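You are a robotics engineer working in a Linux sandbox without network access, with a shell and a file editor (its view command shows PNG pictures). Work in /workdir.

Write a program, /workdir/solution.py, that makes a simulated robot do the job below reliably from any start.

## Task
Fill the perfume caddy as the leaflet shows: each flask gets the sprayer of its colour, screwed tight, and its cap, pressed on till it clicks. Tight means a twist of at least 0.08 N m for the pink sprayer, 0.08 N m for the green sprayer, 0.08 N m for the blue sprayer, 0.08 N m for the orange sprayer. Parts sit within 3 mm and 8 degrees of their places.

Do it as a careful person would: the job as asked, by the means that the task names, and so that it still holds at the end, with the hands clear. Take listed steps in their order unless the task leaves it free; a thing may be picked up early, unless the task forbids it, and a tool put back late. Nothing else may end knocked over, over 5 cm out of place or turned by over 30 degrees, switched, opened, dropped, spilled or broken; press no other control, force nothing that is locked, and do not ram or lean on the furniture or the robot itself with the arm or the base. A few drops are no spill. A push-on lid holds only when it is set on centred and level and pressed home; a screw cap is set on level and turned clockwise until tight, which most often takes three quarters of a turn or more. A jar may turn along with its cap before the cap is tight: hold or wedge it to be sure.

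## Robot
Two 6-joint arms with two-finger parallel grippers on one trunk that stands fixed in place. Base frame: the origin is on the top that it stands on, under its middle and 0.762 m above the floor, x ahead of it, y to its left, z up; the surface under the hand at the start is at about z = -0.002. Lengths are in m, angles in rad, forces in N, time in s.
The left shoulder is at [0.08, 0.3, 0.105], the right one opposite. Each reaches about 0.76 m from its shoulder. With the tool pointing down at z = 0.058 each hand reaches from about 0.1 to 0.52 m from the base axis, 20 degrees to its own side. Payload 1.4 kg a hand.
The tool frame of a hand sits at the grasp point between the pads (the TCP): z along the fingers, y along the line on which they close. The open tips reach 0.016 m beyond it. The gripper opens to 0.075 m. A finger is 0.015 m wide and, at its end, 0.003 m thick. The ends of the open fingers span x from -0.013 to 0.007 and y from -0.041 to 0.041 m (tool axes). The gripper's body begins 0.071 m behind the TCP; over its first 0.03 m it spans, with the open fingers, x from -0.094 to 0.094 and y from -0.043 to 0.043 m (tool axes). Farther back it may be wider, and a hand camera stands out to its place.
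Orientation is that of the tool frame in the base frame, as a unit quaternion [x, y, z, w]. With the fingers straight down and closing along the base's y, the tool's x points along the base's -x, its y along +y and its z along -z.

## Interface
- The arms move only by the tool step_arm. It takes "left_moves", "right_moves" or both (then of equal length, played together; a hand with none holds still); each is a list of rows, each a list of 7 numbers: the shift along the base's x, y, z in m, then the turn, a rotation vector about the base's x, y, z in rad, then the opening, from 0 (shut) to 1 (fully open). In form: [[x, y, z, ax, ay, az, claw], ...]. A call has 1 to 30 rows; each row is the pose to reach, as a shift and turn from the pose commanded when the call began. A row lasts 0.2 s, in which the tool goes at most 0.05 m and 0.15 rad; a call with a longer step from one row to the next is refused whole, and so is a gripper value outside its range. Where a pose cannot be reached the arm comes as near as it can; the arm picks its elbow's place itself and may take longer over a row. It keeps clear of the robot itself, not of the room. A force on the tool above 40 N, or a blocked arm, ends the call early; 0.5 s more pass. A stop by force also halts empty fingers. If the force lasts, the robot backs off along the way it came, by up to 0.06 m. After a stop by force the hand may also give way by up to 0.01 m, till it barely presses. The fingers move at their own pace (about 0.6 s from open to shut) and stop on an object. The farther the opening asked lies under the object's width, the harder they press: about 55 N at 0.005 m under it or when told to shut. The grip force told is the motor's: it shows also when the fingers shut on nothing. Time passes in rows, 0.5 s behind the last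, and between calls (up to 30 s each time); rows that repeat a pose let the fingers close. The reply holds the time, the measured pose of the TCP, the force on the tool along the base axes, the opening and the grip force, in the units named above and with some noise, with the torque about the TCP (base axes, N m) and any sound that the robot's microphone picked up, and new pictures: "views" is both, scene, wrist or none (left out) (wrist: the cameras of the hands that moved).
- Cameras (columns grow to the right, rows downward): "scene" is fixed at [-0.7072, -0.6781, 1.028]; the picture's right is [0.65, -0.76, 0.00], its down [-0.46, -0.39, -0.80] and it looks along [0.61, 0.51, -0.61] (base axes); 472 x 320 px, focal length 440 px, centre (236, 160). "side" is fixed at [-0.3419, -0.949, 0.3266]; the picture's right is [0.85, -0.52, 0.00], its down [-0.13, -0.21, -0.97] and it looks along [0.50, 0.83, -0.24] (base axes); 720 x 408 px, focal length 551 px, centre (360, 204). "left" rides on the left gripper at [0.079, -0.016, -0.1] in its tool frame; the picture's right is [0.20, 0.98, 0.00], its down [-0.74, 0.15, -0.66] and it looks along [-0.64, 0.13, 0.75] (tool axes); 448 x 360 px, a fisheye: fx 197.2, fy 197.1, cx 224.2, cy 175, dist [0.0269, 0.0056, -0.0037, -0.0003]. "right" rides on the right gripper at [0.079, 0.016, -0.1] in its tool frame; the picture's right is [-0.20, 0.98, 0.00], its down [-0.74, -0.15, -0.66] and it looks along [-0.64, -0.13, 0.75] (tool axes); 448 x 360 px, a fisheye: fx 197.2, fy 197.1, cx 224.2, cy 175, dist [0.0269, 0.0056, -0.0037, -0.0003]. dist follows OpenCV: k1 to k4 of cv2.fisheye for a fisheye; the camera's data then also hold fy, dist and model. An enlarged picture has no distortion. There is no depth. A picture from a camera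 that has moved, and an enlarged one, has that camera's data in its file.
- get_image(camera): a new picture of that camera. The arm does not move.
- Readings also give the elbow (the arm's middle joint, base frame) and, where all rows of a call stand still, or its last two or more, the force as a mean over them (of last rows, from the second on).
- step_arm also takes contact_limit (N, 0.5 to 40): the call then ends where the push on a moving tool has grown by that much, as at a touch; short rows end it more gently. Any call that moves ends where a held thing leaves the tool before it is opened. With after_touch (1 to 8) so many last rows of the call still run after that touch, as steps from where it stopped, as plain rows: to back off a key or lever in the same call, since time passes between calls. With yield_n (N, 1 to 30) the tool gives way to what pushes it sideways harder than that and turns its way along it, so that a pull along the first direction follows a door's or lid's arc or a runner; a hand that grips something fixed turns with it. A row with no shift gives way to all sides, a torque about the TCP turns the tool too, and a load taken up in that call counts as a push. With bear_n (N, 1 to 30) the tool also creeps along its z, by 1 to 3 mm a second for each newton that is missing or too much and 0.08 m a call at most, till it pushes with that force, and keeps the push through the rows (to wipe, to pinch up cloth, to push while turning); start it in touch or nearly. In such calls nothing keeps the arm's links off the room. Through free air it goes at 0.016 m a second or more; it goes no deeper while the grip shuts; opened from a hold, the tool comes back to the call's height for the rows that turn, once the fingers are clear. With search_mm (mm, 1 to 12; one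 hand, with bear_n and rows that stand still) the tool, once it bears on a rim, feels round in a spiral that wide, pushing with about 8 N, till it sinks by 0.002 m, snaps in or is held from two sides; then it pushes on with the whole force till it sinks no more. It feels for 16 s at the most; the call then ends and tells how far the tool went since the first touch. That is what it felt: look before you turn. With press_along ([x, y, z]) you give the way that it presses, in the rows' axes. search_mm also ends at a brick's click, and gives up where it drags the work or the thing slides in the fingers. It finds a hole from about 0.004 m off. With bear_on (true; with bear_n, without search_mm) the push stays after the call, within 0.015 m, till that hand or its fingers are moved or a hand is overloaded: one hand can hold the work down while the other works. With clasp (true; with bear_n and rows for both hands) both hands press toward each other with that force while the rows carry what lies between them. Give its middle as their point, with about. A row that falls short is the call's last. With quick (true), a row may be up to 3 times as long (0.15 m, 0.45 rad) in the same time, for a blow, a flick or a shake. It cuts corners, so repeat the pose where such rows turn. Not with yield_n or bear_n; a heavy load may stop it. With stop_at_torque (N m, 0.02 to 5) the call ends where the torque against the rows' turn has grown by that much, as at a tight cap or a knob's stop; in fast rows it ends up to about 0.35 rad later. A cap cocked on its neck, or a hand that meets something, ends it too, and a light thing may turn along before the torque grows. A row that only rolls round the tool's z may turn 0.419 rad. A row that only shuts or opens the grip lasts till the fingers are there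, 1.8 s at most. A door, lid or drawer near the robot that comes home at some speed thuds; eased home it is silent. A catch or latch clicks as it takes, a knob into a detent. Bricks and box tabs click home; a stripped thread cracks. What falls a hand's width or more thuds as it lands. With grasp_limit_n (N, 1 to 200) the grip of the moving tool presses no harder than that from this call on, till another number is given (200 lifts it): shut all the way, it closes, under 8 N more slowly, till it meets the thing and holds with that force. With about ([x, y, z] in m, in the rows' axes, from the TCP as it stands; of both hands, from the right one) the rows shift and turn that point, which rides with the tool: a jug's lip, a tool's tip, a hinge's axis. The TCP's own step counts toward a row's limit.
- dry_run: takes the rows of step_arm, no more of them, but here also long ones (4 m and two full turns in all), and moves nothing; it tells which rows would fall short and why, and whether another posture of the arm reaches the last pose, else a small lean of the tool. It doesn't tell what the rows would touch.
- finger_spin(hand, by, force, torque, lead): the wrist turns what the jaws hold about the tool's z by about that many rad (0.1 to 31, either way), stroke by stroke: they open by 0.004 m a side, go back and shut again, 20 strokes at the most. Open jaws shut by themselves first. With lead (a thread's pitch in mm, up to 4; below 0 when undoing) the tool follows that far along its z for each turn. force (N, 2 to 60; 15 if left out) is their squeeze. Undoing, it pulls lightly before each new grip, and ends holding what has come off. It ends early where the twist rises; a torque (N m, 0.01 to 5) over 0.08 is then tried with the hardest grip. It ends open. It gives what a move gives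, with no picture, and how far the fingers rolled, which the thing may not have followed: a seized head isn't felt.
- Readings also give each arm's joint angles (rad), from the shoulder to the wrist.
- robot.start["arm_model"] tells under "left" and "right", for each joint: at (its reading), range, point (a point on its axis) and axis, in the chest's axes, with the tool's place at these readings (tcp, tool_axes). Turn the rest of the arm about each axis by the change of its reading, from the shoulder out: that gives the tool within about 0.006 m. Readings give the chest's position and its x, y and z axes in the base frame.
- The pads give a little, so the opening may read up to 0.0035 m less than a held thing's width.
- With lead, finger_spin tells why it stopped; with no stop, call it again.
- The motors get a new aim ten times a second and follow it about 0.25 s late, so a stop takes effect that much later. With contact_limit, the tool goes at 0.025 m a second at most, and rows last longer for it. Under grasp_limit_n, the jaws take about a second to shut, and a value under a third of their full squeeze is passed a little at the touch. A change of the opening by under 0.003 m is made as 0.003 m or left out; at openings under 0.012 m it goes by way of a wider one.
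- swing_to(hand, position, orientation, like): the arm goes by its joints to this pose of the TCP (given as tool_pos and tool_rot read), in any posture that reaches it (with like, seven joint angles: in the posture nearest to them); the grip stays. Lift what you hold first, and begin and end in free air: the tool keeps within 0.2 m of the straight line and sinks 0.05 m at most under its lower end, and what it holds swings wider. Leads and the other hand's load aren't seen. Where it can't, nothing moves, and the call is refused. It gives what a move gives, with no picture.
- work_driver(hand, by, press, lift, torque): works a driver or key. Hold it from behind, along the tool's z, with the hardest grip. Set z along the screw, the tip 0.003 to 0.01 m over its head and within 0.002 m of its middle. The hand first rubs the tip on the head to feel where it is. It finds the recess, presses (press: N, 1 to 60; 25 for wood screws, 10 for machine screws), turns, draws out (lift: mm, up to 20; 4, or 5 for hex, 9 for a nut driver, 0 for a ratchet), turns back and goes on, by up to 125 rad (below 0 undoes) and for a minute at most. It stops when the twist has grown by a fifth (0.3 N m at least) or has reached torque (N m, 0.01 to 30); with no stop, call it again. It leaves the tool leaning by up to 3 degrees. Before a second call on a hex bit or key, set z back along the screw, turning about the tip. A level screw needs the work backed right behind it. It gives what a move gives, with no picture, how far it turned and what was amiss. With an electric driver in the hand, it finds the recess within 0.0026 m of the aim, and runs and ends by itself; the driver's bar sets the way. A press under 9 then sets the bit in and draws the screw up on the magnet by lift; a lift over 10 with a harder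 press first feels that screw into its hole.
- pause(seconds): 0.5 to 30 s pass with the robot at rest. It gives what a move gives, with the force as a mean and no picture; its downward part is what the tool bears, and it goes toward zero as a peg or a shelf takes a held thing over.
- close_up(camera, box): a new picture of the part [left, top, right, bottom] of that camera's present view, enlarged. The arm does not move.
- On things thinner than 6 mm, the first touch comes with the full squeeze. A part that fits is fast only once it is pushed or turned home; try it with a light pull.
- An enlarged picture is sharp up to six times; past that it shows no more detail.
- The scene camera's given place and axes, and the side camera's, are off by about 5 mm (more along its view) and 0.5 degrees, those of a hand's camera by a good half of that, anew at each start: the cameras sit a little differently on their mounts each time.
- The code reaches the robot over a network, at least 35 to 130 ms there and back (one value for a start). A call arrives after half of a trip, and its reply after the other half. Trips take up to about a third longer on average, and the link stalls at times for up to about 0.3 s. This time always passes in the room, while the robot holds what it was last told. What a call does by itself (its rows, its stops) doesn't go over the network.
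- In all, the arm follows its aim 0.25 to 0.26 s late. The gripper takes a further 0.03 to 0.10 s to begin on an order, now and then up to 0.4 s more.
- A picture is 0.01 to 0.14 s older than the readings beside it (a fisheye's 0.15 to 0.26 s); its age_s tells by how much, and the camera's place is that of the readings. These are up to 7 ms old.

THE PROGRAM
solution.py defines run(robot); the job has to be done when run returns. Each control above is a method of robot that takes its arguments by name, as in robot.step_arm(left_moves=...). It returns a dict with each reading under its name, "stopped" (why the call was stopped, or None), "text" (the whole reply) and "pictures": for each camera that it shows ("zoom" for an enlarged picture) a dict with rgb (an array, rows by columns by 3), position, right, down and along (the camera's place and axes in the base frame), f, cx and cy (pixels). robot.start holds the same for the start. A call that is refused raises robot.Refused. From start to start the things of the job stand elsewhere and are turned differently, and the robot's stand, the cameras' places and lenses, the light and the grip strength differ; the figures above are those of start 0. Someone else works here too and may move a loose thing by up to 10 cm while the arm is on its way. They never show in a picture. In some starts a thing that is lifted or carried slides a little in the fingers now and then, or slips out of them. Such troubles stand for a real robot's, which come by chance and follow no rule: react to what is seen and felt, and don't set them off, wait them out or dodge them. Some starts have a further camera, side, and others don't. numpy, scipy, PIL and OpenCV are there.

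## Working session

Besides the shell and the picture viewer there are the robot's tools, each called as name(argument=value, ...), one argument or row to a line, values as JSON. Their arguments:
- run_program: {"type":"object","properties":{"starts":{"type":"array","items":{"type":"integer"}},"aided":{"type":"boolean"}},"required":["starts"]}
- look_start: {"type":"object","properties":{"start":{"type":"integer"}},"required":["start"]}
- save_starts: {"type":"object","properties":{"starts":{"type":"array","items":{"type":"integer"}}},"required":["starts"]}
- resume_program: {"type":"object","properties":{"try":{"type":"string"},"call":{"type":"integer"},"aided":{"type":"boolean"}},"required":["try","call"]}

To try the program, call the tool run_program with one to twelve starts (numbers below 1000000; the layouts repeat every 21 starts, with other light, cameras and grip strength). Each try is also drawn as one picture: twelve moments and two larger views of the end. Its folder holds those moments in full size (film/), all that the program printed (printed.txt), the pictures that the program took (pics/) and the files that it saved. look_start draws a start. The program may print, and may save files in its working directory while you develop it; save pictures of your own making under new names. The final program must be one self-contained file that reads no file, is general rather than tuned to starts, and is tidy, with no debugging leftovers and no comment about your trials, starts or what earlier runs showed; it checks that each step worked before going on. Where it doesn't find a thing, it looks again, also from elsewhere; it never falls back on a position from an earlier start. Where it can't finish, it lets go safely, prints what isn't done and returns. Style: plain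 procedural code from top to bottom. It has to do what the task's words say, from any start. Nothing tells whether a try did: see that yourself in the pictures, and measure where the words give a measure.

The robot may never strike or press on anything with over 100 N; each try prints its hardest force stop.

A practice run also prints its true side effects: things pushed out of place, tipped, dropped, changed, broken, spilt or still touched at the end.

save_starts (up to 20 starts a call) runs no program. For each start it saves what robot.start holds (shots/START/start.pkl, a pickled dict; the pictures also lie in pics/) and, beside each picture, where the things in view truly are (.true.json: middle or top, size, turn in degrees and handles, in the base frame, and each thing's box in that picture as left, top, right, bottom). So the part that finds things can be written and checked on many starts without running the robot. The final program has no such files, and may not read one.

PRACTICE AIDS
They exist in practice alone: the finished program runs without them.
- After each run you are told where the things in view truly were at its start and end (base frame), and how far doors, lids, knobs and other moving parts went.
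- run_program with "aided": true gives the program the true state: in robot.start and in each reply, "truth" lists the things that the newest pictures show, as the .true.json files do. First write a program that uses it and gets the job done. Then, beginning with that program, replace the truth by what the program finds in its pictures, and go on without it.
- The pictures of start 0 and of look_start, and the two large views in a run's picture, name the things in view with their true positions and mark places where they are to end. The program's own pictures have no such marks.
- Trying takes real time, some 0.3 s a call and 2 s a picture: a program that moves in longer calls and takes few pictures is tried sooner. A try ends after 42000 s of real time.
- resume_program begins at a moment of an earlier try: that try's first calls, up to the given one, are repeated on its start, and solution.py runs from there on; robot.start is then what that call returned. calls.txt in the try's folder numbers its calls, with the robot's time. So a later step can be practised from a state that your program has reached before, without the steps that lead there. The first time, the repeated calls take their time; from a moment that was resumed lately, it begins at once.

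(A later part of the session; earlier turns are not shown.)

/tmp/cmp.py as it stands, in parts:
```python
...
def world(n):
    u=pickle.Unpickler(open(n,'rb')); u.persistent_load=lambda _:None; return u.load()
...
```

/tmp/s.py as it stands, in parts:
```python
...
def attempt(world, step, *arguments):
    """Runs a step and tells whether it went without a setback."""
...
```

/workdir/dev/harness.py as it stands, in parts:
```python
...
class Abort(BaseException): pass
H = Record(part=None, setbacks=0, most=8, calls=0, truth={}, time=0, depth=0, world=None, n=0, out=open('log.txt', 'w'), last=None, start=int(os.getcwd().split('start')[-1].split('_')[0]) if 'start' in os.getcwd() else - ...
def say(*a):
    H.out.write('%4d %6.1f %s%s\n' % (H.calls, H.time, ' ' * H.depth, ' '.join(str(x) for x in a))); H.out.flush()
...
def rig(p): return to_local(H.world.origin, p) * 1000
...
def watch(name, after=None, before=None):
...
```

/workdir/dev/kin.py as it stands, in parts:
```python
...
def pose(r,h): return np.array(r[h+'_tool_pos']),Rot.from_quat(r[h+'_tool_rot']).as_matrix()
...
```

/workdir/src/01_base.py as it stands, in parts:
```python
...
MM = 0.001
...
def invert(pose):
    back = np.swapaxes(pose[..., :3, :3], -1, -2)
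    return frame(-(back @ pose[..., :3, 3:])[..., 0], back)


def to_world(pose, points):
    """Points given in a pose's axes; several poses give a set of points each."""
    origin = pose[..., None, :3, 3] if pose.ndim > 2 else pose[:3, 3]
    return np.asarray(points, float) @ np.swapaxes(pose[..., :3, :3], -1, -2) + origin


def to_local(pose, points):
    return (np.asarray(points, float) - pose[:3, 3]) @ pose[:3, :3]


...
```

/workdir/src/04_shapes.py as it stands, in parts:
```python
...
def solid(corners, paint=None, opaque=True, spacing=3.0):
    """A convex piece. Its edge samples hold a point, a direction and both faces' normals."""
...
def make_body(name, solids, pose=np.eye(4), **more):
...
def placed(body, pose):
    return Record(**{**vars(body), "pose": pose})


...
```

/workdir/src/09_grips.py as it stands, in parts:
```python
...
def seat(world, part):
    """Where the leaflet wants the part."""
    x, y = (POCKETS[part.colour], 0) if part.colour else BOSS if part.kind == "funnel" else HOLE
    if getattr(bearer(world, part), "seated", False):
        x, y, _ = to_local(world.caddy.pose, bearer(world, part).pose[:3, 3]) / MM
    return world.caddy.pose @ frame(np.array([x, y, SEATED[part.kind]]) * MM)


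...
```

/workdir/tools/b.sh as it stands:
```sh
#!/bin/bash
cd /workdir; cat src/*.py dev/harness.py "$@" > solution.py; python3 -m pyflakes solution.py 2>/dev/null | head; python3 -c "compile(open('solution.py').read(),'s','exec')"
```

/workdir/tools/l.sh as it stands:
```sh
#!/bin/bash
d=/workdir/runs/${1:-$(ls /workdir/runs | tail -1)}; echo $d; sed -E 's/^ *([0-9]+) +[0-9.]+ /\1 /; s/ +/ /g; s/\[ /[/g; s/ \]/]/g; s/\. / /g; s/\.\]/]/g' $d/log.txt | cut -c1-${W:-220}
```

View /workdir/runs/036_start48/film.png

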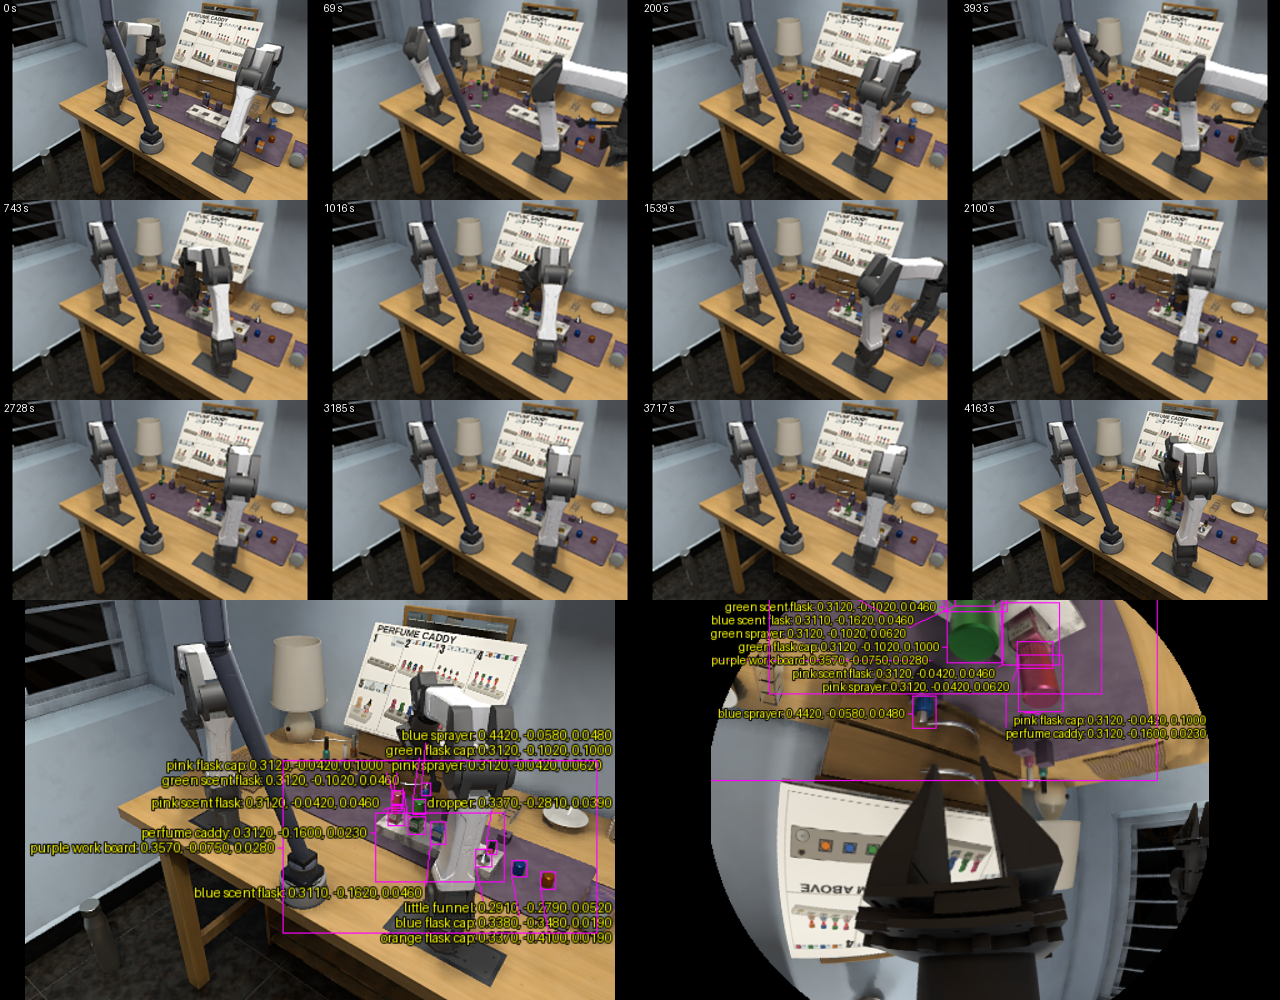

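```bash
cd /workdir; awk '{print $1,$2,$4}' runs/036_start48/calls.txt | awk 'BEGIN{p=0}$3!="step_arm"{if($1-p>40)print p,$1,$2; p=$1}' | head -30; ls runs/036_start48/pics | wc -l; ls runs/036_start48/pics | sed -n '1,6p;400,404p'; cat dev/e9.py; W=150 tools/l.sh 032_start6 | awk '/CHECKPOINT blue sprayer/{f=1} f' | grep -v "press\|home_in" | head -60
```

```text
433 563 764.6
638 690 989.3
711 814 1138.5
841 1020 1383.0
1995 2046 2548.0
2938
000_left.json
000_left.png
000_right.json
000_right.png
000_scene.json
000_scene.png
1324_zoom.png
1327_left.json
1327_left.png
1328_zoom.json
1328_zoom.png
def run(robot):
    robot=Spy(robot); w=restore(robot,'019_start6',601); p=w.parts[6]
    def tr(tag):
        robot.get_image(camera=arm.name); _print(tag,rig(tool(arm)[:3,3]).round(),'F',arm.force.round(),'M',round(arm.torque[2]*100),'w %.0f'%(arm.width*1e3),true(p.name)[9:],true('orange sprayer')[9:30])
    def withdraw_(a): raise Abort()
    global withdraw,SQUEEZE
    withdraw=withdraw_; SQUEEZE=200; HOLDS['sprayer']=[(-2,0,2,21.8,0)]
    locate(w,p)
    try: take(w,p)
    except Abort: pass
    arm=[a for a in w.arms if a.held][0]; tr(arm.name); grip=arm.grip; base=p.pose; arm.held=None
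    hole=to_world(w.board.pose,np.r_[-112,105,0]*MM); d=-unit((hole-base[:3,3])*(1,1,0)); a0=0
    #A=np.arange(-.8,.81,.1); _print(clearance(w,arm,inverse(arm.base,base@frame(rotation=turn(Z,A))@invert(grip)),hand_balls(arm,.03),others_than(w,p))*1e3)
    for k in range(24):
        a1=-.08+.4*(-1)**k; here=shifted(base,d*min(k*.5,6)*MM)
        qs=inverse(arm.base,here@frame(rotation=turn(Z,np.linspace(a0,a1,8)))@invert(grip)); a0=a1
        s=follow(arm,[pressing(arm,q,3*d+4*Z,here[:3,3]) for q in qs],.7)
        if k%2==1: tr(k)
        if (tool(arm)@grip)[2,3]>base[2,3]+.009: tr('free'); return
        set_opening(arm,.032); straight(arm,forward(arm.base,qs[-1])); home_in(arm,forward(arm.base,qs[-1])); send(arm,[arm.command]*2,0)
    set_opening(arm,.032); tr('end')
639 CHECKPOINT blue sprayer
639 path right 2 0.2s
644 look right trim [-0.8 -0.7 1.5][0.1 -0.2 0.1] 0.61/233
648 look right trim [-0.7 -0.6 1.2][0.1 -0.2 0] 0.60/478
648 inspect blue sprayer True 0.55 [-110.3 112.9 30.8] tilt 0.8 head 84 mid [-110.5 112.7 14.8] TRUE@648 [-109.2 113.7 15.5] tilt 0 yaw 175.0
648 pick right worth -6 w22 h0 d5 lean -30 skew 0 slant 0 pitch -29 swivel 0
649 path right 2 0.3s
654 look right trim [-0.2 1.4 1.5][0.1 -0.2 0.2] 0.67/295
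654 refine take blue sprayer 0.43 [-0.3 -0.3 -0][-0 -0 0]
655 straight r [-105.7 111.9 63] miss [-1.2 -0.3 -1.5][-0.2 0.2 -0.1] F [5.5 2.9 1.6] w 31.4
656 straight r [-105.8 111.7 42.3] miss [-0.8 -0.5 -1][0 -0.1 -0.1] F [2.8 2.3 1.9] w 31.4
662 straight r [-105.9 111.3 40.8] miss [-1.6 0.5 -2][0 0 0.3] F [4.1 2.6 0.8] w 31.6
669 straight r [-105.5 113.4 40.8] miss [-1.7 1.7 0][0.2 -0.2 -0.2] F [0.9 -0.2 0.7] w 31.8
676 straight r [-105.6 112.2 40.8] miss [-1.6 0.3 -2][-0.3 0.1 -0.2] F [-1.2 -1.6 0.3] w 32.0
683 straight r [-105.3 114.4 40.8] miss [-1.9 0.8 0.4][-0.1 0 0] F [3.8 0.4 1.7] w 31.8
690 straight r [-105.4 113.2 40.8] miss [-1.1 0.8 -0.7][-0 -0.2 -0] F [1 0.1 1.9] w 32.0
697 straight r [-105 115.4 40.8] miss [-2.3 0.9 -0.1][0 0 0.1] F [-0.2 -0.8 1.1] w 31.9
704 straight r [-105.1 114.2 40.8] miss [-1.8 0.4 -1.3][-0.1 -0 -0.2] F [-2.8 -1 0.1] w 31.9
711 straight r [-104.8 116.4 40.8] miss [-1.7 1.1 1.2][0.3 -0 -0.1] F [3.5 1.3 2.2] w 31.9
718 straight r [-104.9 115.1 40.8] miss [-1.4 0.5 -0.6][-0.1 -0.1 -0.3] F [3.4 1.4 2.3] w 32.0
725 straight r [-104.5 117.3 40.8] miss [-1.5 0.8 0.4][0.3 -0 -0.2] F [-0.4 -0.9 1] w 31.8
732 straight r [-104.6 116.1 40.8] miss [-1.7 -0.5 -1.7][-0.2 0.2 -0.2] F [-0.2 -0.1 -0.1] w 32.0
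739 straight r [-104.3 118.3 40.8] miss [-2.3 -0.1 -0.7][0.1 0.3 -0.2] F [0.4 -0.5 -0.5] w 31.8
746 straight r [-104.4 117.1 40.8] miss [-2.9 -0.9 -1.1][-0.2 0.2 -0.2] F [-1.7 -1.4 -0.6] w 32.0
753 straight r [-104.2 118.8 40.8] miss [-1.8 -0.3 -0.2][0.2 0.1 -0.2] F [-1 -1.3 1.2] w 31.8
760 straight r [-104.4 117.1 40.8] miss [-2.2 0 -1][0 -0.1 -0.2] F [0.7 0 1] w 32.0
767 straight r [-104.2 118.8 40.8] miss [-3.5 -0.5 -2][0.1 0.5 -0.1] F [-2.3 -1 1.4] w 31.8
774 straight r [-104.4 117.1 40.8] miss [3.1 -4.1 0.3][-0.8 -1.2 -0.6] F [-0.7 -1.6 -0.5] w 32.3
779 loose w 20.0 grip [1.2 0 10.9] pitch -29.2 side 0.0
780 straight r [-105.6 112.6 114.6] miss [-2.2 -0.3 -1.7][-0.1 0.1 0.1] F [-3.3 -3.3 -5] w 20.0
780 took blue sprayer w 20.0 grip [1.2 0 10.9] pitch -29.2 side 0.0
785 path right 2 0.4s
796 NOTE check_rig [-0 -2.7 0][-0 0 0] [-0 -2.7 0][-0 0 0] TRUE@796 [3 -1 -10.5] tilt 0 yaw -90.0
796 path right 3 0.6s
802 look right trim [1.1 0.3 0.2][0 -0.1 0.2] 0.56/745
802 path left 3 1.4s
808 look left trim [2.8 4.5 -0.3][0 -0.2 0.1] 0.63/392
808 check_grip w 20.0 grip [-1.5 1.8 14.2] pitch -27.0 side -4.6 like 0.47 views 2 mid [2.1 2.7 93.4] TRUE@808 [3 3 92.5] tilt 5 yaw 95.0
808 refine set_in blue flask 0.46 [0.2 0.1 0][-0 0 -0]
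809 straight r [4 -8.3 119.1] miss [-2.4 0.4 -2.8][-0.1 0.5 0.2] F [-2.6 -2.4 -3.2] w 20.0
813 straight r [4 -8.3 106.1] miss [-1.3 0.1 -3.8][-0.4 0.6 0] F [2 2.2 0.2] w 20.0
814 straight r [4 -7.9 97.1] miss [-1.4 0 -3.3][-0.4 0.5 -0.1] F [0.8 0 0.6] w 20.0
815 straight r [4.1 -7.6 88.1] miss [-1.4 0.2 -2.7][-0.3 0.3 0.1] F [0.1 1.2 1.1] w 20.0
816 straight r [4.1 -7.4 79.1] miss [-1.9 -0.2 -2.9][-0.3 0.4 0.1] F [0.2 2.2 1] w 20.0
817 straight r [4 -7.3 70.1] miss [-1.8 -0.3 -1.6][-0.2 0.2 0] F [0.4 0.4 1.2] w 20.0
818 straight r [3.9 -7.3 60.6] miss [0.9 0.8 5.7][0.2 -0.8 0.1] F [2.5 2.1 7.7] w 20.0
819 straight r [4.5 -7.9 69.4] miss [-1.1 -0.7 -0.8][-0.3 -0.1 0.2] F [-1 -1 -2.2] w 20.0
820 straight r [4.5 -7.9 60.6] miss [1 0.7 5.7][0.1 -0.7 0.2] F [2.2 2.7 7.1] w 20.0
821 straight r [2.8 -7.2 69.3] miss [-1.5 -2.3 -2.2][-0.4 0.1 0.2] F [-3.5 -2.7 -2] w 20.0
822 straight r [2.8 -7.2 60.6] miss [0.6 -0.8 5.6][-0 -0.5 -0] F [-2.1 -2.2 3.3] w 20.0
823 straight r [5 -6.5 69.2] miss [-1.3 -0.3 -1.2][-0.2 -0 -0] F [-3.1 -1.1 -2.7] w 20.0
824 straight r [5 -6.5 60.6] miss [0.4 0.6 5.7][-0 -0.5 0.1] F [1.9 3 7] w 20.0
825 straight r [3.6 -8.9 69.3] miss [-1.2 0.1 -1.2][-0.2 -0.1 -0.2] F [-1.6 -3.1 -3] w 20.0
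826 straight r [3.6 -8.9 60.6] miss [2.8 1.3 5.8][-0 -1.3 -0.3] F [3.8 2 6.2] w 20.0
827 straight r [3 -5.8 69.4] miss [-2.1 -0.5 -2.4][-0.7 -0.1 0] F [1 1.3 -0.8] w 20.0
828 straight r [3 -5.8 60.6] miss [-1.2 -0 5.1][-0.3 -0.5 0.2] F [0.6 2.1 8.1] w 20.0
829 straight r [5.8 -7.9 68.8] miss [-0.1 -0.3 0.7][0.2 -0.6 0.1] F [1.5 3 0.4] w 20.0
830 straight r [5.8 -7.9 60.6] miss [0.6 0.3 6][0.4 -0.8 0.2] F [1.6 2.4 6.2] w 20.0
831 straight r [2 -8.3 69.6] miss [-2 -0.5 -0.5][0.1 -0.2 0] F [-2.5 -2.9 -1.3] w 20.0
832 straight r [2 -8.3 60.6] miss [0.1 0.1 2.7][-0.1 -0.5 -0.1] F [0.1 -0.4 4] w 20.0
```

```bash
cd /workdir && awk '$4=="get_image"||$4=="close_up"{n++; if($1>560&&$1<1075) printf "%s:%s:%s ", $1,n,substr($4,1,1)}' runs/036_start48/calls.txt; echo; ls runs/036_start48/pics | grep png | sort -n | sed -n '1,12p' | tr '\n' ' '; cat tools/mont.py
```

```text
563:167:g 564:168:c 568:169:g 569:170:c 575:171:g 576:172:c 581:173:g 582:174:c 589:175:g 590:176:c 601:177:g 602:178:c 606:179:g 607:180:c 625:181:g 626:182:c 631:183:g 632:184:c 637:185:g 638:186:c 690:187:g 691:188:c 696:189:g 697:190:c 700:191:g 701:192:c 705:193:g 706:194:c 710:195:g 711:196:c 814:197:g 815:198:c 816:199:c 819:200:g 820:201:c 821:202:c 824:203:g 825:204:c 826:205:c 829:206:g 830:207:c 834:208:g 835:209:c 840:210:g 841:211:c 1020:212:g 1021:213:c 1022:214:c 1025:215:g 1026:216:c 1027:217:c 1030:218:g 1031:219:c 1032:220:c 1036:221:g 1037:222:c 1041:223:g 1042:224:c 1045:225:g 1046:226:c 1050:227:g 1051:228:c 1055:229:g 1056:230:c 1059:231:g 1060:232:c 1063:233:g 1064:234:c 1068:235:g 1069:236:c 1074:237:g 
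000_left.png 000_right.png 000_scene.png 000_side.png 006_right.png 007_zoom.png 008_zoom.png 011_right.png 012_zoom.png 013_zoom.png 017_right.png 018_zoom.png import sys, cv2, numpy as np, os
def mont(files, out, cols=3, w=640, h=None, label=True):
    ims=[]
    for f in files:
        a=cv2.imread(f) if isinstance(f,str) else f
        hh=h or w
        s=min(w/a.shape[1], hh/a.shape[0])
        a=cv2.resize(a,None,fx=s,fy=s,interpolation=cv2.INTER_CUBIC if s>1 else cv2.INTER_AREA)
        if label and isinstance(f,str): cv2.putText(a,os.path.basename(f)[:-4],(3,14),0,0.45,(0,255,255),1)
        ims.append(a)
    rows=[]
    for r in range(0,len(ims),cols):
        sub=ims[r:r+cols]; H=max(i.shape[0] for i in sub)
        row=np.zeros((H,w*cols,3),np.uint8)
        for k,i in enumerate(sub): row[:i.shape[0],k*w:k*w+i.shape[1]]=i[:,:w]
        rows.append(row)
    cv2.imwrite(out,np.vstack(rows))
if __name__=='__main__':
    mont(sys.argv[4:],sys.argv[1],int(sys.argv[2]),int(sys.argv[3]))
```

```bash
cd /workdir/runs/036_start48/pics && python3 /workdir/tools/mont.py /tmp/m.png 4 330 701_zoom.png 706_zoom.png 711_zoom.png 819_right.png 830_zoom.png 835_zoom.png 841_zoom.png 1025_right.png 1037_zoom.png 1042_zoom.png 1046_zoom.png 1051_zoom.png
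```

```text
[ WARN:0@0.007] global loadsave.cpp:275 findDecoder imread_('701_zoom.png'): can't open/read file: check file path/integrity
Traceback (most recent call last):
  File "/workdir/tools/mont.py", line 19, in <module>
    mont(sys.argv[4:],sys.argv[1],int(sys.argv[2]),int(sys.argv[3]))
    ~~~~^^^^^^^^^^^^^^^^^^^^^^^^^^^^^^^^^^^^^^^^^^^^^^^^^^^^^^^^^^^^
  File "/workdir/tools/mont.py", line 7, in mont
    s=min(w/a.shape[1], hh/a.shape[0])
            ^^^^^^^
AttributeError: 'NoneType' object has no attribute 'shape'
```

View /tmp/m.png

```text
The path /tmp/m.png does not exist. Please provide a valid path.
```

```bash
cd /workdir/runs/036_start48/pics && python3 /workdir/tools/mont.py /tmp/m.png 4 330 $(for n in 701 706 711 819 830 835 841 1025 1037 1042 1046 1051; do ls $((n+1))_*.png; done)
```

```text
ls: cannot access '702_*.png': No such file or directory
ls: cannot access '707_*.png': No such file or directory
ls: cannot access '712_*.png': No such file or directory
ls: cannot access '820_*.png': No such file or directory
ls: cannot access '831_*.png': No such file or directory
ls: cannot access '836_*.png': No such file or directory
ls: cannot access '842_*.png': No such file or directory
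ls: cannot access '1026_*.png': No such file or directory
ls: cannot access '1038_*.png': No such file or directory
ls: cannot access '1043_*.png': No such file or directory
ls: cannot access '1047_*.png': No such file or directory
ls: cannot access '1052_*.png': No such file or directory
Traceback (most recent call last):
  File "/workdir/tools/mont.py", line 19, in <module>
    mont(sys.argv[4:],sys.argv[1],int(sys.argv[2]),int(sys.argv[3]))
    ~~~~^^^^^^^^^^^^^^^^^^^^^^^^^^^^^^^^^^^^^^^^^^^^^^^^^^^^^^^^^^^^
  File "/workdir/tools/mont.py", line 17, in mont
    cv2.imwrite(out,np.vstack(rows))
                    ~~~~~~~~~^^^^^^
ValueError: need at least one array to concatenate
```

View /tmp/m.png

```text
The path /tmp/m.png does not exist. Please provide a valid path.
```

```bash
cd /workdir/runs/036_start48/pics && ls *.png | sort -n | tail -n +5 > /tmp/list; python3 /workdir/tools/mont.py /tmp/m.png 4 330 $(for n in 192 194 196 200 207 209 211 215 222 224 226 228; do sed -n ${n}p /tmp/list; done) && echo done
```

```text
done
```

View /tmp/m.png

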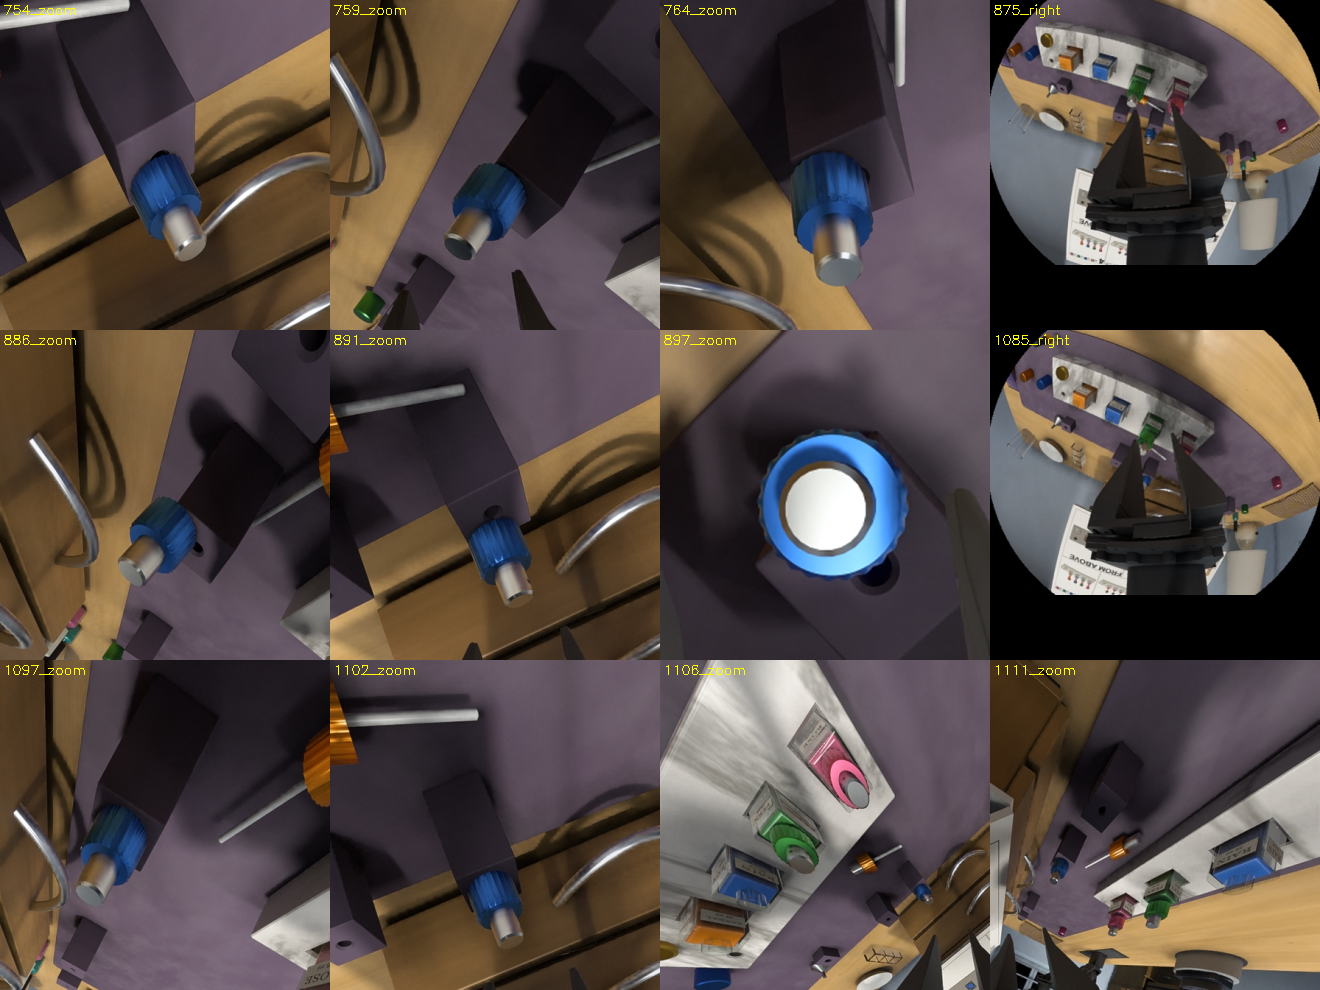

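```bash
cd /workdir && cat dev/e7.py dev/e8.py | cut -c1-260; ls runs | grep start6; for d in runs/02*start6*; do echo $d; tail -c 900 $d/printed.txt; done
```

```text
def run(robot):
    robot=Spy(robot); w=restore(robot,'014_start6',510); L,R=w.arms; s=w.parts[4]; p=w.parts[8]
    s.pose=w.caddy.pose@frame([-.1165,.0005,.0445])
    global lower
    def lower(arm,goal,heights):
        for h in (12,8,4,0,-4,-8,-14,-20,-28,-36,-44):
            straight(arm,shifted(goal,h*MM*Z),.15); c='click' in arm.text; tr(robot,arm,p.name,'h %d'%h)
            if c: break
        checkpoint(w,'pressed'); straight(arm,tool(arm)); return 0
    try:
        straight(R,shifted(tool(R),.04*Z)); bring(w,p); tr(robot,L,p.name); tr(robot,R,p.name); inspect(w,p)
    except Exception as e:
        say(traceback.format_exc()); print(repr(e))
    checkpoint(w,'end')
def run(robot):
    robot=Spy(robot); a=make_arm(robot,'right')
    def show(tag,r=None): _print(tag,d6(difference(a.reading,a.command)),r and [l for l in r['text'].split('\n') if l.strip() and not l.startswith(('time','left_','right_','chest','truth'))])
    straight(a,tool_pose([.25,-.3,.12]),1); show('moved')
    rows=[[0,0,z,0,0,0,1] for z in(.03,.06,.09)]
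    r=robot.dry_run(right_moves=rows); _print(list(r.keys()),r['text'][:300])
    r=robot.step_arm(right_moves=rows); take_readings(a,r); show('up',r)
    r=robot.step_arm(right_moves=[[0,0,-z,0,0,0,1] for z in(.03,.06)]); take_readings(a,r); show('down60',r)
    for dz in (0,0,.004):
        a.command=shifted(a.reading,dz*Z); t=r['time']
        r=robot.swing_to(hand='right',position=a.command[:3,3].tolist(),orientation=Rotation.from_matrix(a.command[:3,:3]).as_quat().tolist(),like=[*r['right_joint angles']]+[0]*(7-len(r['right_joint angles']))); take_readings(a,r); show('swing %.1f'%(r['time'
    for d in (X,-X,Y,-Y,Z,-Z):
        send(a,[shifted(a.command,.015*d)]*2); show(str(d))
007_start6
011_start6
012_start6
013_start6
014_start6
015_start6
016_start6
019_start6
020_start6
021_start6
022_start6
023_start6
024_start6
025_start6
026_start6
027_start6
028_start6
032_start6
036_start60
036_start61
runs/020_start6
3   47.4] F [1.6 0.8 0.1] M [-1. -2. -2.] [-110.7  114.3   14.5] tilt 1 yaw 175.0
2 [-119.8  100.2   46.5] F [ 6.5 -2.9  2.7] M [  7.  13. -15.] [-109.7  114.3   14.5] tilt 5 yaw 175.0
3 [-120.8  100.3   46.6] F [ 2.8 -0.6 -0.4] M [ 6.  7. -8.] [-109.7  114.3   15.5] tilt 6 yaw -175.0
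4 [-121.5  100.6   46.8] F [ 3.5 -1.6  0.8] M [-3. -1. -4.] [-110.7  114.3   15.5] tilt 7 yaw 175.0
5 [-120.6  100.8   46. ] F [-0.5  0.7  0.2] M [ 6.  7. -9.] [-110.7  114.3   14.5] tilt 6 yaw 175.0
0.015 [-119.8  101.9   54.3] F [ 3.  -1.1 -1.1] M [-4.  0. -7.] [-110.7  114.3   14.5] tilt 6 yaw 175.0
0.03 [-118.6  102.7   72.1] F [ 3.9 -2.5  0. ] M [-2.  5. -3.] [-110.7  114.3   14.5] tilt 6 yaw 175.0
0.045 [-117.8  103.    90.2] F [-1.3  0.6 -1.5] M [ 4. -4.  1.] [-110.7  114.3   14.5] tilt 6 yaw 175.0
0.06 [-117.   103.4  105.9] F [-4.8  2.9 -1.9] M [-2. -6. -1.] [-110.7  114.3   14.5] tilt 6 yaw 175.0
runs/021_start6
-0.9 -12.1] w 20.5 [-109.7  113.3   15.5] tilt 1 yaw 175.0 [-84.1  78.  -17.5] t
13 [-107.6  113.2   42.3] F [  0.   -1.2 -12.2] w 20.5 [-109.7  113.3   15.5] tilt 1 yaw 175.0 [-84.1  78.  -17.5] t
16 [-107.8  113.6   42.7] F [  0.6  -0.6 -14.5] w 20.5 [-109.7  113.3   16.5] tilt 1 yaw 175.0 [-84.1  78.  -17.5] t
16 [-107.8  113.6   43. ] F [  0.4  -1.3 -13.1] w 20.5 [-109.7  113.3   16.5] tilt 1 yaw 175.0 [-84.1  78.  -17.5] t
19 [-108.2  113.3   43.9] F [ -0.8  -1.  -17.7] w 20.4 [-109.7  113.3   16.5] tilt 1 yaw 175.0 [-84.1  78.  -17.5] t
19 [-108.2  113.3   44.2] F [ -1.2  -0.5 -17.7] w 20.4 [-109.7  113.3   17.5] tilt 2 yaw 175.0 [-85.1  78.  -17.5] t
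22 [-108.1  112.6   48.1] F [  2.   -0.4 -19. ] w 20.5 [-109.7  112.3   20.5] tilt 2 yaw 175.0 [-85.1  78.  -14.5] t
25 [-108.2  111.8   52.8] F [ -0.9  -1.5 -20.5] w 20.5 [-109.7  111.3   24.5] tilt 3 yaw 175.0 [-85.1  77.  -11.5] t
runs/022_start6
right [-106.  112.   44.] F [-3. -1.  0.] M -18 w 20 [-109.7  113.3   15.5] tilt 2 yaw 175.0 [-84.1  78.  -17.5] t
[[ 0.9 -0.2 -0.4]
 [-0.3 -1.  -0. ]
 [-0.4  0.1 -0.9]]
0 [-118.   87.   50.] F [ 3. -3. -7.] M 12 w 20 [-119.    87.4   15.5] tilt 0 yaw -152.0 [-91.4  54.1 -17.5] t
1 [-142.   48.   80.] F [-0. -1.  0.] M -4 w 0 [-127.2   65.5   15.5] tilt 0 yaw -149.0 [-97.6  33.2 -17.5] t
end [-142.   48.   80.] F [-0. -1.  0.] M -4 w 0 [-127.2   65.5   15.5] tilt 0 yaw -149.0 [-97.6  33.2 -17.5] t
runs/023_start6
right [-107.  113.   44.] F [-1. -1. -0.] M -14 w 20 [-109.7  113.3   15.5] tilt 2 yaw 175.0 [-84.1  78.  -17.5] t
0 [-109.  111.   44.] F [-1. -2. -0.] M -14 w 20 [-109.7  113.3   15.5] tilt 2 yaw -155.0 [-84.1  78.  -17.5] t
3 [-115.   91.   43.] F [ 0. -0.  0.] M 1 w 0 [-106.7  109.3   14.5] tilt 2 yaw 175.0 [-81.1  75.  -17.5] t
end [-115.   91.   43.] F [ 0. -0.  0.] M 1 w 0 [-106.7  109.3   14.5] tilt 2 yaw 175.0 [-81.1  75.  -17.5] t
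runs/024_start6
84.1  77.  -17.5] t
7 [-111.  108.   43.] F [7. 0. 1.] M -6 w 21 [-109.7  110.3   14.5] tilt 2 yaw 160.0 [-84.1  77.  -17.5] t
8 [-107.  110.   46.] F [-6. -3. -2.] M -3 w 20 [-110.7  110.3   14.5] tilt 1 yaw -148.0 [-85.1  76.  -17.5] t
9 [-113.  108.   43.] F [8. 0. 1.] M -5 w 21 [-110.7  109.3   14.5] tilt 2 yaw 159.0 [-84.1  76.  -17.5] t
10 [-109.  108.   47.] F [-2. -2. -1.] M -3 w 20 [-110.7  109.3   14.5] tilt 2 yaw -149.0 [-85.1  76.  -17.5] t
11 [-113.  107.   42.] F [ 8.  2. -0.] M -6 w 21 [-110.7  108.3   14.5] tilt 2 yaw 160.0 [-84.1  75.  -17.5] t
12 [-107.  108.   46.] F [-3. -2. -0.] M -5 w 20 [-110.7  108.3   14.5] tilt 3 yaw -150.0 [-84.1  75.  -17.5] t
13 [-112.  105.   45.] F [6. 0. 2.] M -12 w 21 [-110.7  108.3   14.5] tilt 3 yaw 157.0 [-84.1  75.  -17.5] t
end [-108.  106.   47.] F [-3. -1.  1.] M 1 w 32 [-110.7  107.3   14.5] tilt 0 yaw 156.0 [-84.1  75.  -17.5] t
runs/025_start6
right [-107.  112.   44.] F [0. 0. 1.] M -20 w 20 [-109.7  113.3   15.5] tilt 2 yaw 175.0 [-84.1  78.  -17.5] t
1 [-110.  107.   34.] F [12.  0.  6.] M 2 w 21 [-108.7  111.3   14.5] tilt 1 yaw 164.0 [-84.1  77.  -17.5] t
3 [-109.  104.   34.] F [11. -1.  7.] M 6 w 21 [-106.7  107.3   14.5] tilt 1 yaw 164.0 [-81.1  73.  -17.5] t
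5 [-112.  105.   34.] F [12.  0.  5.] M -4 w 20 [-104.8  105.2   14.5] tilt 2 yaw 175.0 [-79.2  70.9 -17.5] t
free [-120.  122.   79.] F [-0. -0. -3.] M -1 w 0 [-100.8  106.2   15.5] tilt 3 yaw 175.0 [-75.2  68.9 -17.5] t
runs/026_start6
 73.  -17.5] t
23 [-115.  103.   46.] F [ 1. -3. -3.] M 23 w 20 [-111.8  105.3   14.5] tilt 2 yaw 156.0 [-85.2  71.  -17.5] t
27 [-114.  100.   44.] F [ 7.  1. -2.] M 19 w 20 [-111.8  103.3   14.5] tilt 1 yaw 156.0 [-84.2  70.  -17.5] t
31 [-112.   97.   42.] F [ 8.  2. -3.] M 25 w 20 [-111.8  101.3   14.5] tilt 1 yaw 156.0 [-84.2  69.  -17.5] t
35 [-116.  100.   45.] F [ 7. -1. -2.] M 28 w 20 [-112.8  101.3   14.5] tilt 1 yaw 156.0 [-85.2  68.  -17.5] t
39 [-117.   99.   45.] F [8. 0. 0.] M 19 w 20 [-112.8  100.3   14.5] tilt 1 yaw 156.0 [-85.2  67.  -17.5] t
43 [-116.   98.   45.] F [ 7.  1. -2.] M 21 w 20 [-111.8   99.3   14.5] tilt 1 yaw 156.0 [-84.2  66.  -17.5] t
47 [-117.   98.   46.] F [10.  3. -1.] M 29 w 20 [-112.8   99.3   14.5] tilt 1 yaw 156.0 [-85.2  65.  -17.5] t
end [-109.   98.   42.] F [-4. -2. -1.] M 6 w 32 [-112.8   99.3   14.5] tilt 0 yaw 156.0 [-85.2  65.  -17.5] t
runs/027_start6
  -17.5] t
5 [-106.  120.   42.] F [ 2.  2. -4.] M 15 w 20 [-106.6  116.3   14.5] tilt 1 yaw 156.0 [-83.1  79.  -17.5] t
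7 [-106.  121.   43.] F [-0.  1. -4.] M 11 w 20 [-106.6  117.3   14.5] tilt 1 yaw 156.0 [-83.1  80.  -17.5] t
9 [-106.  122.   44.] F [ 2.  2. -1.] M 14 w 20 [-106.6  118.3   14.5] tilt 1 yaw 156.0 [-83.1  80.  -17.5] t
11 [-104.  123.   42.] F [ 0. -0. -1.] M 11 w 20 [-105.6  119.3   14.5] tilt 1 yaw 156.0 [-82.   81.  -17.5] t
13 [-105.  123.   43.] F [-3. -0. -5.] M 11 w 20 [-105.6  119.3   14.5] tilt 1 yaw 156.0 [-83.   81.  -17.5] t
15 [-104.  123.   43.] F [ 2.  1. -2.] M 22 w 20 [-105.6  120.3   14.5] tilt 2 yaw 156.0 [-82.   81.  -17.5] t
17 [-103.  123.   43.] F [-3. -2. -3.] M 18 w 20 [-103.6  120.2   15.5] tilt 2 yaw 154.0 [-80.   81.  -17.5] t
free [-105.  142.   57.] F [-5. -2. -2.] M -5 w 20 [-120.3  143.4   34.5] tilt 13 yaw -124.0 [-80.   81.  -17.5] t
runs/028_start6
setbacks 8 unfinished ['blue sprayer', 'blue cap']
```

```bash
cd /workdir && cat > dev/stuck.py <<'E'


# ---- experiment: go straight to the stuck sprayer
def fill_caddy(world):
    p = world.parts[6]; H.most = 3
    for q in world.parts[:6]:
        ghost = placed(q, seat(world, q)); ghost.kind = ghost.name = 'ghost'; ghost.seated = True; ghost.tries = 99
        world.shunned = make_body('shunned', world.shunned.solids + [solid(to_local(world.shunned.pose, to_world(ghost.pose, s.corners)) / MM, opaque=False, spacing=0) for s in q.solids[:2]], world.shunned.pose)
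    robot = world.arms[0].robot
    global follow, set_in
    follow0 = follow
    def follow(arm, path, pace=1., **k):
        inside = sys._getframe(1).f_code.co_name in ('work_loose', 'twist_stroke')
        if inside: w0, t0 = arm.width, rig(p.pose[:3, 3])
        r = follow0(arm, path, pace, **k)
        if inside:
            robot.get_image(camera=arm.name); t = H.truth[p.name]; o = H.truth['orange sprayer']
            say('STROKE w %.1f>%.1f' % (w0 * 1e3, arm.width * 1e3), t0, rig(p.pose[:3, 3]), 'F', arm.force.round(), 'M %.2f' % arm.torque[2], 'T', rig(np.array(t['centre']) - world.bias).round(), t['tilt'], t['yaw'], 'o', rig(np.array(o['centre']) - world.bias).round()[:2], r or '')
        return r
    def set_in(world, arm): raise Abort('FREE')
    for _ in range(3):
        attempt(world, work_on, p)
watch('work_loose', None, lambda w, arm, goal: say('LOOSE tool axes', (w.origin[:3, :3].T @ goal[:3, :3]).T.ravel() * 10, 'part in tool', (invert(goal) @ arm.held.pose)[:3, 3] * 1e3))
E
tools/b.sh dev/stuck.py
```

```text
(no output)
```

run_program(
  starts=[48,27,69,90],
  aided=true,
)

```text
start 48: the program ran to its end; ended at 712 s after 609 calls; force stops 0; side effects: none; picture: runs/037_start48/film.png
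truly, at the start (base frame, m): pink scent flask middle [0.377, 0.31, 0.04], turned 24.0 degrees; green scent flask middle [0.32, 0.169, 0.04], turned -123.0 degrees; blue scent flask middle [0.43, -0.375, 0.04], turned -144.0 degrees; orange scent flask middle [0.239, -0.379, 0.04], turned 5.0 degrees; little funnel middle [0.445, -0.308, 0.024], turned 111.0 degrees; dropper middle [0.238, -0.316, 0.032], turned -179.0 degrees; pink sprayer middle [0.317, 0.314, 0.016], turned -81.0 degrees; pink flask cap middle [0.284, 0.24, 0.019], turned 36.0 degrees; green sprayer middle [0.231, 0.165, 0.016], turned 24.0 degrees; green flask cap middle [0.441, 0.307, 0.019], turned 177.0 degrees; blue sprayer middle [0.42, -0.04, 0.049], turned 175.0 degrees; blue flask cap middle [0.288, -0.36, 0.019], turned -171.0 degrees; orange sprayer middle [0.385, -0.066, 0.016], turned -17.0 degrees; orange flask cap middle [0.337, -0.402, 0.019], turned 142.0 degrees; lipstick stand middle [0.557, -0.257, 0.015], turned 90.0 degrees; perfume caddy middle [0.308, -0.151, 0.023], turned -90.0 degrees
truly, at the end (base frame, m): pink scent flask middle [0.348, 0.305, 0.04], turned 24.0 degrees; green scent flask middle [0.292, 0.165, 0.04], turned -124.0 degrees; blue scent flask middle [0.402, -0.38, 0.04], turned -145.0 degrees; orange scent flask middle [0.212, -0.383, 0.04], turned 6.0 degrees; little funnel middle [0.416, -0.314, 0.024], turned 111.0 degrees; dropper middle [0.176, -0.339, 0.016], turned 87.0 degrees; pink sprayer middle [0.287, 0.31, 0.016], turned -80.0 degrees; pink flask cap middle [0.255, 0.235, 0.019], turned 36.0 degrees; green sprayer middle [0.202, 0.162, 0.016], turned 23.0 degrees; green flask cap middle [0.412, 0.301, 0.019], turned 177.0 degrees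; blue sprayer middle [0.441, -0.061, 0.01], turned -116.0 degrees; blue flask cap middle [0.26, -0.365, 0.019], turned -170.0 degrees; orange sprayer middle [0.356, -0.07, 0.016], turned -15.0 degrees; orange flask cap middle [0.309, -0.407, 0.019], turned 142.0 degrees; purple work board middle [0.297, -0.067, 0.028], turned -90.0 degrees; lower vanity chest drawer middle [0.573, 0.028, 0.034], slid to 0.0 (shut 0.0, open 0.15)
truly, parts that move: upper vanity chest drawer slides from 0 (shut) to 150 (open) mm: 0 at the start, 0 to 0 on the way, -0 at the end; lower vanity chest drawer slides from 0 (shut) to 150 (open) mm: 0 at the start, 0 to 0 on the way, 0 at the end
setbacks 3 unfinished ['pink flask', 'green flask', 'blue flask', 'orange flask', 'pink sprayer', 'green sprayer', 'blue sprayer', 'orange sprayer', 'pink cap', 'green cap', 'blue cap', 'orange cap', 'funnel', 'dropper'] MB 292 cpu 82

start 27: the program ran to its end; ended at 460 s after 367 calls; force stops 0; side effects: none; picture: runs/037_start27/film.png
truly, at the start (base frame, m): pink scent flask middle [0.377, 0.31, 0.032], turned 24.0 degrees; green scent flask middle [0.32, 0.169, 0.032], turned -123.0 degrees; blue scent flask middle [0.43, -0.375, 0.032], turned -144.0 degrees; orange scent flask middle [0.239, -0.379, 0.032], turned 5.0 degrees; little funnel middle [0.445, -0.308, 0.016], turned 111.0 degrees; dropper middle [0.238, -0.316, 0.025], turned -179.0 degrees; pink sprayer middle [0.317, 0.314, 0.009], turned -81.0 degrees; pink flask cap middle [0.284, 0.24, 0.012], turned 36.0 degrees; green sprayer middle [0.231, 0.165, 0.009], turned 24.0 degrees; green flask cap middle [0.441, 0.307, 0.012], turned 177.0 degrees; blue sprayer middle [0.42, -0.04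, 0.041], turned 175.0 degrees; blue flask cap middle [0.288, -0.36, 0.012], turned -171.0 degrees; orange sprayer middle [0.385, -0.066, 0.009], turned -17.0 degrees; orange flask cap middle [0.337, -0.402, 0.012], turned 142.0 degrees; nail polish cap middle [0.513, 0.253, 0.037], turned -93.0 degrees; nail polish bottle middle [0.513, 0.253, 0.015], turned -93.0 degrees
truly, at the end (base frame, m): pink scent flask middle [0.383, 0.312, 0.032], turned 23.0 degrees; green scent flask middle [0.326, 0.172, 0.032], turned -123.0 degrees; blue scent flask middle [0.438, -0.371, 0.032], turned -144.0 degrees; orange scent flask middle [0.248, -0.375, 0.032], turned 5.0 degrees; little funnel middle [0.453, -0.303, 0.016], turned 111.0 degrees; dropper middle [0.247, -0.312, 0.025], turned -179.0 degrees; pink sprayer middle [0.322, 0.315, 0.009], turned -81.0 degrees; pink flask cap middle [0.289, 0.243, 0.012], turned 36.0 degrees; green sprayer middle [0.237, 0.168, 0.009], turned 23.0 degrees; green flask cap middle [0.447, 0.308, 0.012], turned 176.0 degrees; blue sprayer middle [0.437, -0.037, 0.039], turned -173.0 degrees; blue flask cap middle [0.297, -0.355, 0.012], turned -170.0 degrees; orange sprayer middle [0.391, -0.063, 0.009], turned -17.0 degrees; orange flask cap middle [0.346, -0.397, 0.012], turned 143.0 degrees; purple work board middle [0.334, -0.054, 0.02], turned -89.0 degrees; upper vanity chest drawer middle [0.573, 0.028, 0.098], slid to 0.0 (shut 0.0, open 0.15)
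truly, parts that move: upper vanity chest drawer slides from 0 (shut) to 150 (open) mm: 0 at the start, 0 to 0 on the way, 0 at the end
setbacks 3 unfinished ['pink flask', 'green flask', 'blue flask', 'orange flask', 'pink sprayer', 'green sprayer', 'blue sprayer', 'orange sprayer', 'pink cap', 'green cap', 'blue cap', 'orange cap', 'funnel', 'dropper'] MB 295 cpu 55

start 69: the program ran to its end; ended at 518 s after 451 calls; force stops 0; side effects: none; picture: runs/037_start69/film.png
truly, at the start (base frame, m): pink scent flask middle [0.377, 0.31, 0.03], turned 24.0 degrees; green scent flask middle [0.32, 0.169, 0.03], turned -123.0 degrees; blue scent flask middle [0.43, -0.375, 0.03], turned -144.0 degrees; orange scent flask middle [0.239, -0.379, 0.03], turned 5.0 degrees; little funnel middle [0.445, -0.308, 0.014], turned 111.0 degrees; dropper middle [0.238, -0.316, 0.023], turned -179.0 degrees; pink sprayer middle [0.317, 0.314, 0.007], turned -81.0 degrees; pink flask cap middle [0.284, 0.24, 0.01], turned 36.0 degrees; green sprayer middle [0.231, 0.165, 0.007], turned 24.0 degrees; green flask cap middle [0.441, 0.307, 0.01], turned 177.0 degrees; blue sprayer middle [0.42, -0.04, 0.039], turned 175.0 degrees; blue flask cap middle [0.288, -0.36, 0.01], turned -171.0 degrees; orange sprayer middle [0.385, -0.066, 0.007], turned -17.0 degrees; orange flask cap middle [0.337, -0.402, 0.01], turned 142.0 degrees; nail polish cap middle [0.513, 0.253, 0.035], turned -93.0 degrees; nail polish bottle middle [0.513, 0.253, 0.013], turned -93.0 degrees
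truly, at the end (base frame, m): pink scent flask middle [0.384, 0.314, 0.03], turned 23.0 degrees; green scent flask middle [0.327, 0.175, 0.03], turned -124.0 degrees; blue scent flask middle [0.439, -0.369, 0.03], turned -145.0 degrees; orange scent flask middle [0.25, -0.371, 0.03], turned 6.0 degrees; little funnel middle [0.454, -0.302, 0.014], turned 111.0 degrees; dropper middle [0.249, -0.308, 0.023], turned -178.0 degrees; pink sprayer middle [0.323, 0.321, 0.007], turned -81.0 degrees; pink flask cap middle [0.291, 0.247, 0.01], turned 36.0 degrees; green sprayer middle [0.238, 0.174, 0.007], turned 23.0 degrees; green flask cap middle [0.449, 0.311, 0.01], turned 177.0 degrees; blue sprayer middle [0.433, -0.037, 0.039], turned 114.0 degrees; blue flask cap middle [0.298, -0.352, 0.01], turned -170.0 degrees; orange sprayer middle [0.393, -0.059, 0.007], turned -16.0 degrees; orange flask cap middle [0.348, -0.394, 0.01], turned 142.0 degrees; purple work board middle [0.334, -0.055, 0.018], turned -89.0 degrees; upper vanity chest drawer middle [0.573, 0.028, 0.096], slid to 0.0 (shut 0.0, open 0.15)
truly, parts that move: upper vanity chest drawer slides from 0 (shut) to 150 (open) mm: 0 at the start, 0 to 0 on the way, 0 at the end
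setbacks 3 unfinished ['pink flask', 'green flask', 'blue flask', 'orange flask', 'pink sprayer', 'green sprayer', 'blue sprayer', 'orange sprayer', 'pink cap', 'green cap', 'blue cap', 'orange cap', 'funnel', 'dropper'] MB 297 cpu 56

start 90: the program ran to its end; ended at 456 s after 401 calls; force stops 0; side effects: sc pump blue is still touched; picture: runs/037_start90/film.png
truly, at the start (base frame, m): pink scent flask middle [0.377, 0.31, 0.033], turned 24.0 degrees; green scent flask middle [0.32, 0.169, 0.033], turned -123.0 degrees; blue scent flask middle [0.43, -0.375, 0.033], turned -144.0 degrees; orange scent flask middle [0.239, -0.379, 0.033], turned 5.0 degrees; little funnel middle [0.445, -0.308, 0.017], turned 111.0 degrees; dropper middle [0.238, -0.316, 0.025], turned -179.0 degrees; pink sprayer middle [0.317, 0.314, 0.009], turned -81.0 degrees; pink flask cap middle [0.284, 0.24, 0.012], turned 36.0 degrees; green sprayer middle [0.231, 0.165, 0.009], turned 24.0 degrees; green flask cap middle [0.441, 0.307, 0.012], turned 177.0 degrees; blue sprayer middle [0.42, -0.04, 0.042], turned 175.0 degrees; blue flask cap middle [0.288, -0.36, 0.012], turned -171.0 degrees; orange sprayer middle [0.385, -0.066, 0.009], turned -17.0 degrees; orange flask cap middle [0.337, -0.402, 0.012], turned 142.0 degrees; nail polish cap middle [0.513, 0.253, 0.038], turned -93.0 degrees; nail polish bottle middle [0.513, 0.253, 0.016], turned -93.0 degrees
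truly, at the end (base frame, m): pink scent flask middle [0.382, 0.301, 0.033], turned 23.0 degrees; green scent flask middle [0.324, 0.162, 0.033], turned -124.0 degrees; blue scent flask middle [0.428, -0.384, 0.033], turned -145.0 degrees; orange scent flask middle [0.237, -0.386, 0.033], turned 5.0 degrees; little funnel middle [0.443, -0.318, 0.017], turned 110.0 degrees; dropper middle [0.237, -0.322, 0.025], turned -179.0 degrees; pink sprayer middle [0.321, 0.306, 0.009], turned -81.0 degrees; pink flask cap middle [0.288, 0.233, 0.012], turned 36.0 degrees; green sprayer middle [0.235, 0.159, 0.009], turned 24.0 degrees; green flask cap middle [0.446, 0.298, 0.012], turned 176.0 degrees; blue sprayer middle [0.46, -0.046, 0.097], turned -172.0 degrees; blue flask cap middle [0.286, -0.367, 0.012], turned -171.0 degrees; orange sprayer middle [0.386, -0.074, 0.009], turned -17.0 degrees; orange flask cap middle [0.335, -0.41, 0.012], turned 142.0 degrees; upper vanity chest drawer middle [0.573, 0.028, 0.098], slid to 0.0 (shut 0.0, open 0.15); lower vanity chest drawer middle [0.573, 0.028, 0.027], slid to 0.0 (shut 0.0, open 0.15)
truly, parts that move: upper vanity chest drawer slides from 0 (shut) to 150 (open) mm: 0 at the start, 0 to 0 on the way, 0 at the end; lower vanity chest drawer slides from 0 (shut) to 150 (open) mm: 0 at the start, 0 to 0 on the way, 0 at the end
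ABORT FREE
setbacks 1 unfinished ['pink flask', 'green flask', 'blue flask', 'orange flask', 'pink sprayer', 'green sprayer', 'blue sprayer', 'orange sprayer', 'pink cap', 'green cap', 'blue cap', 'orange cap', 'funnel', 'dropper'] MB 301 cpu 58
```

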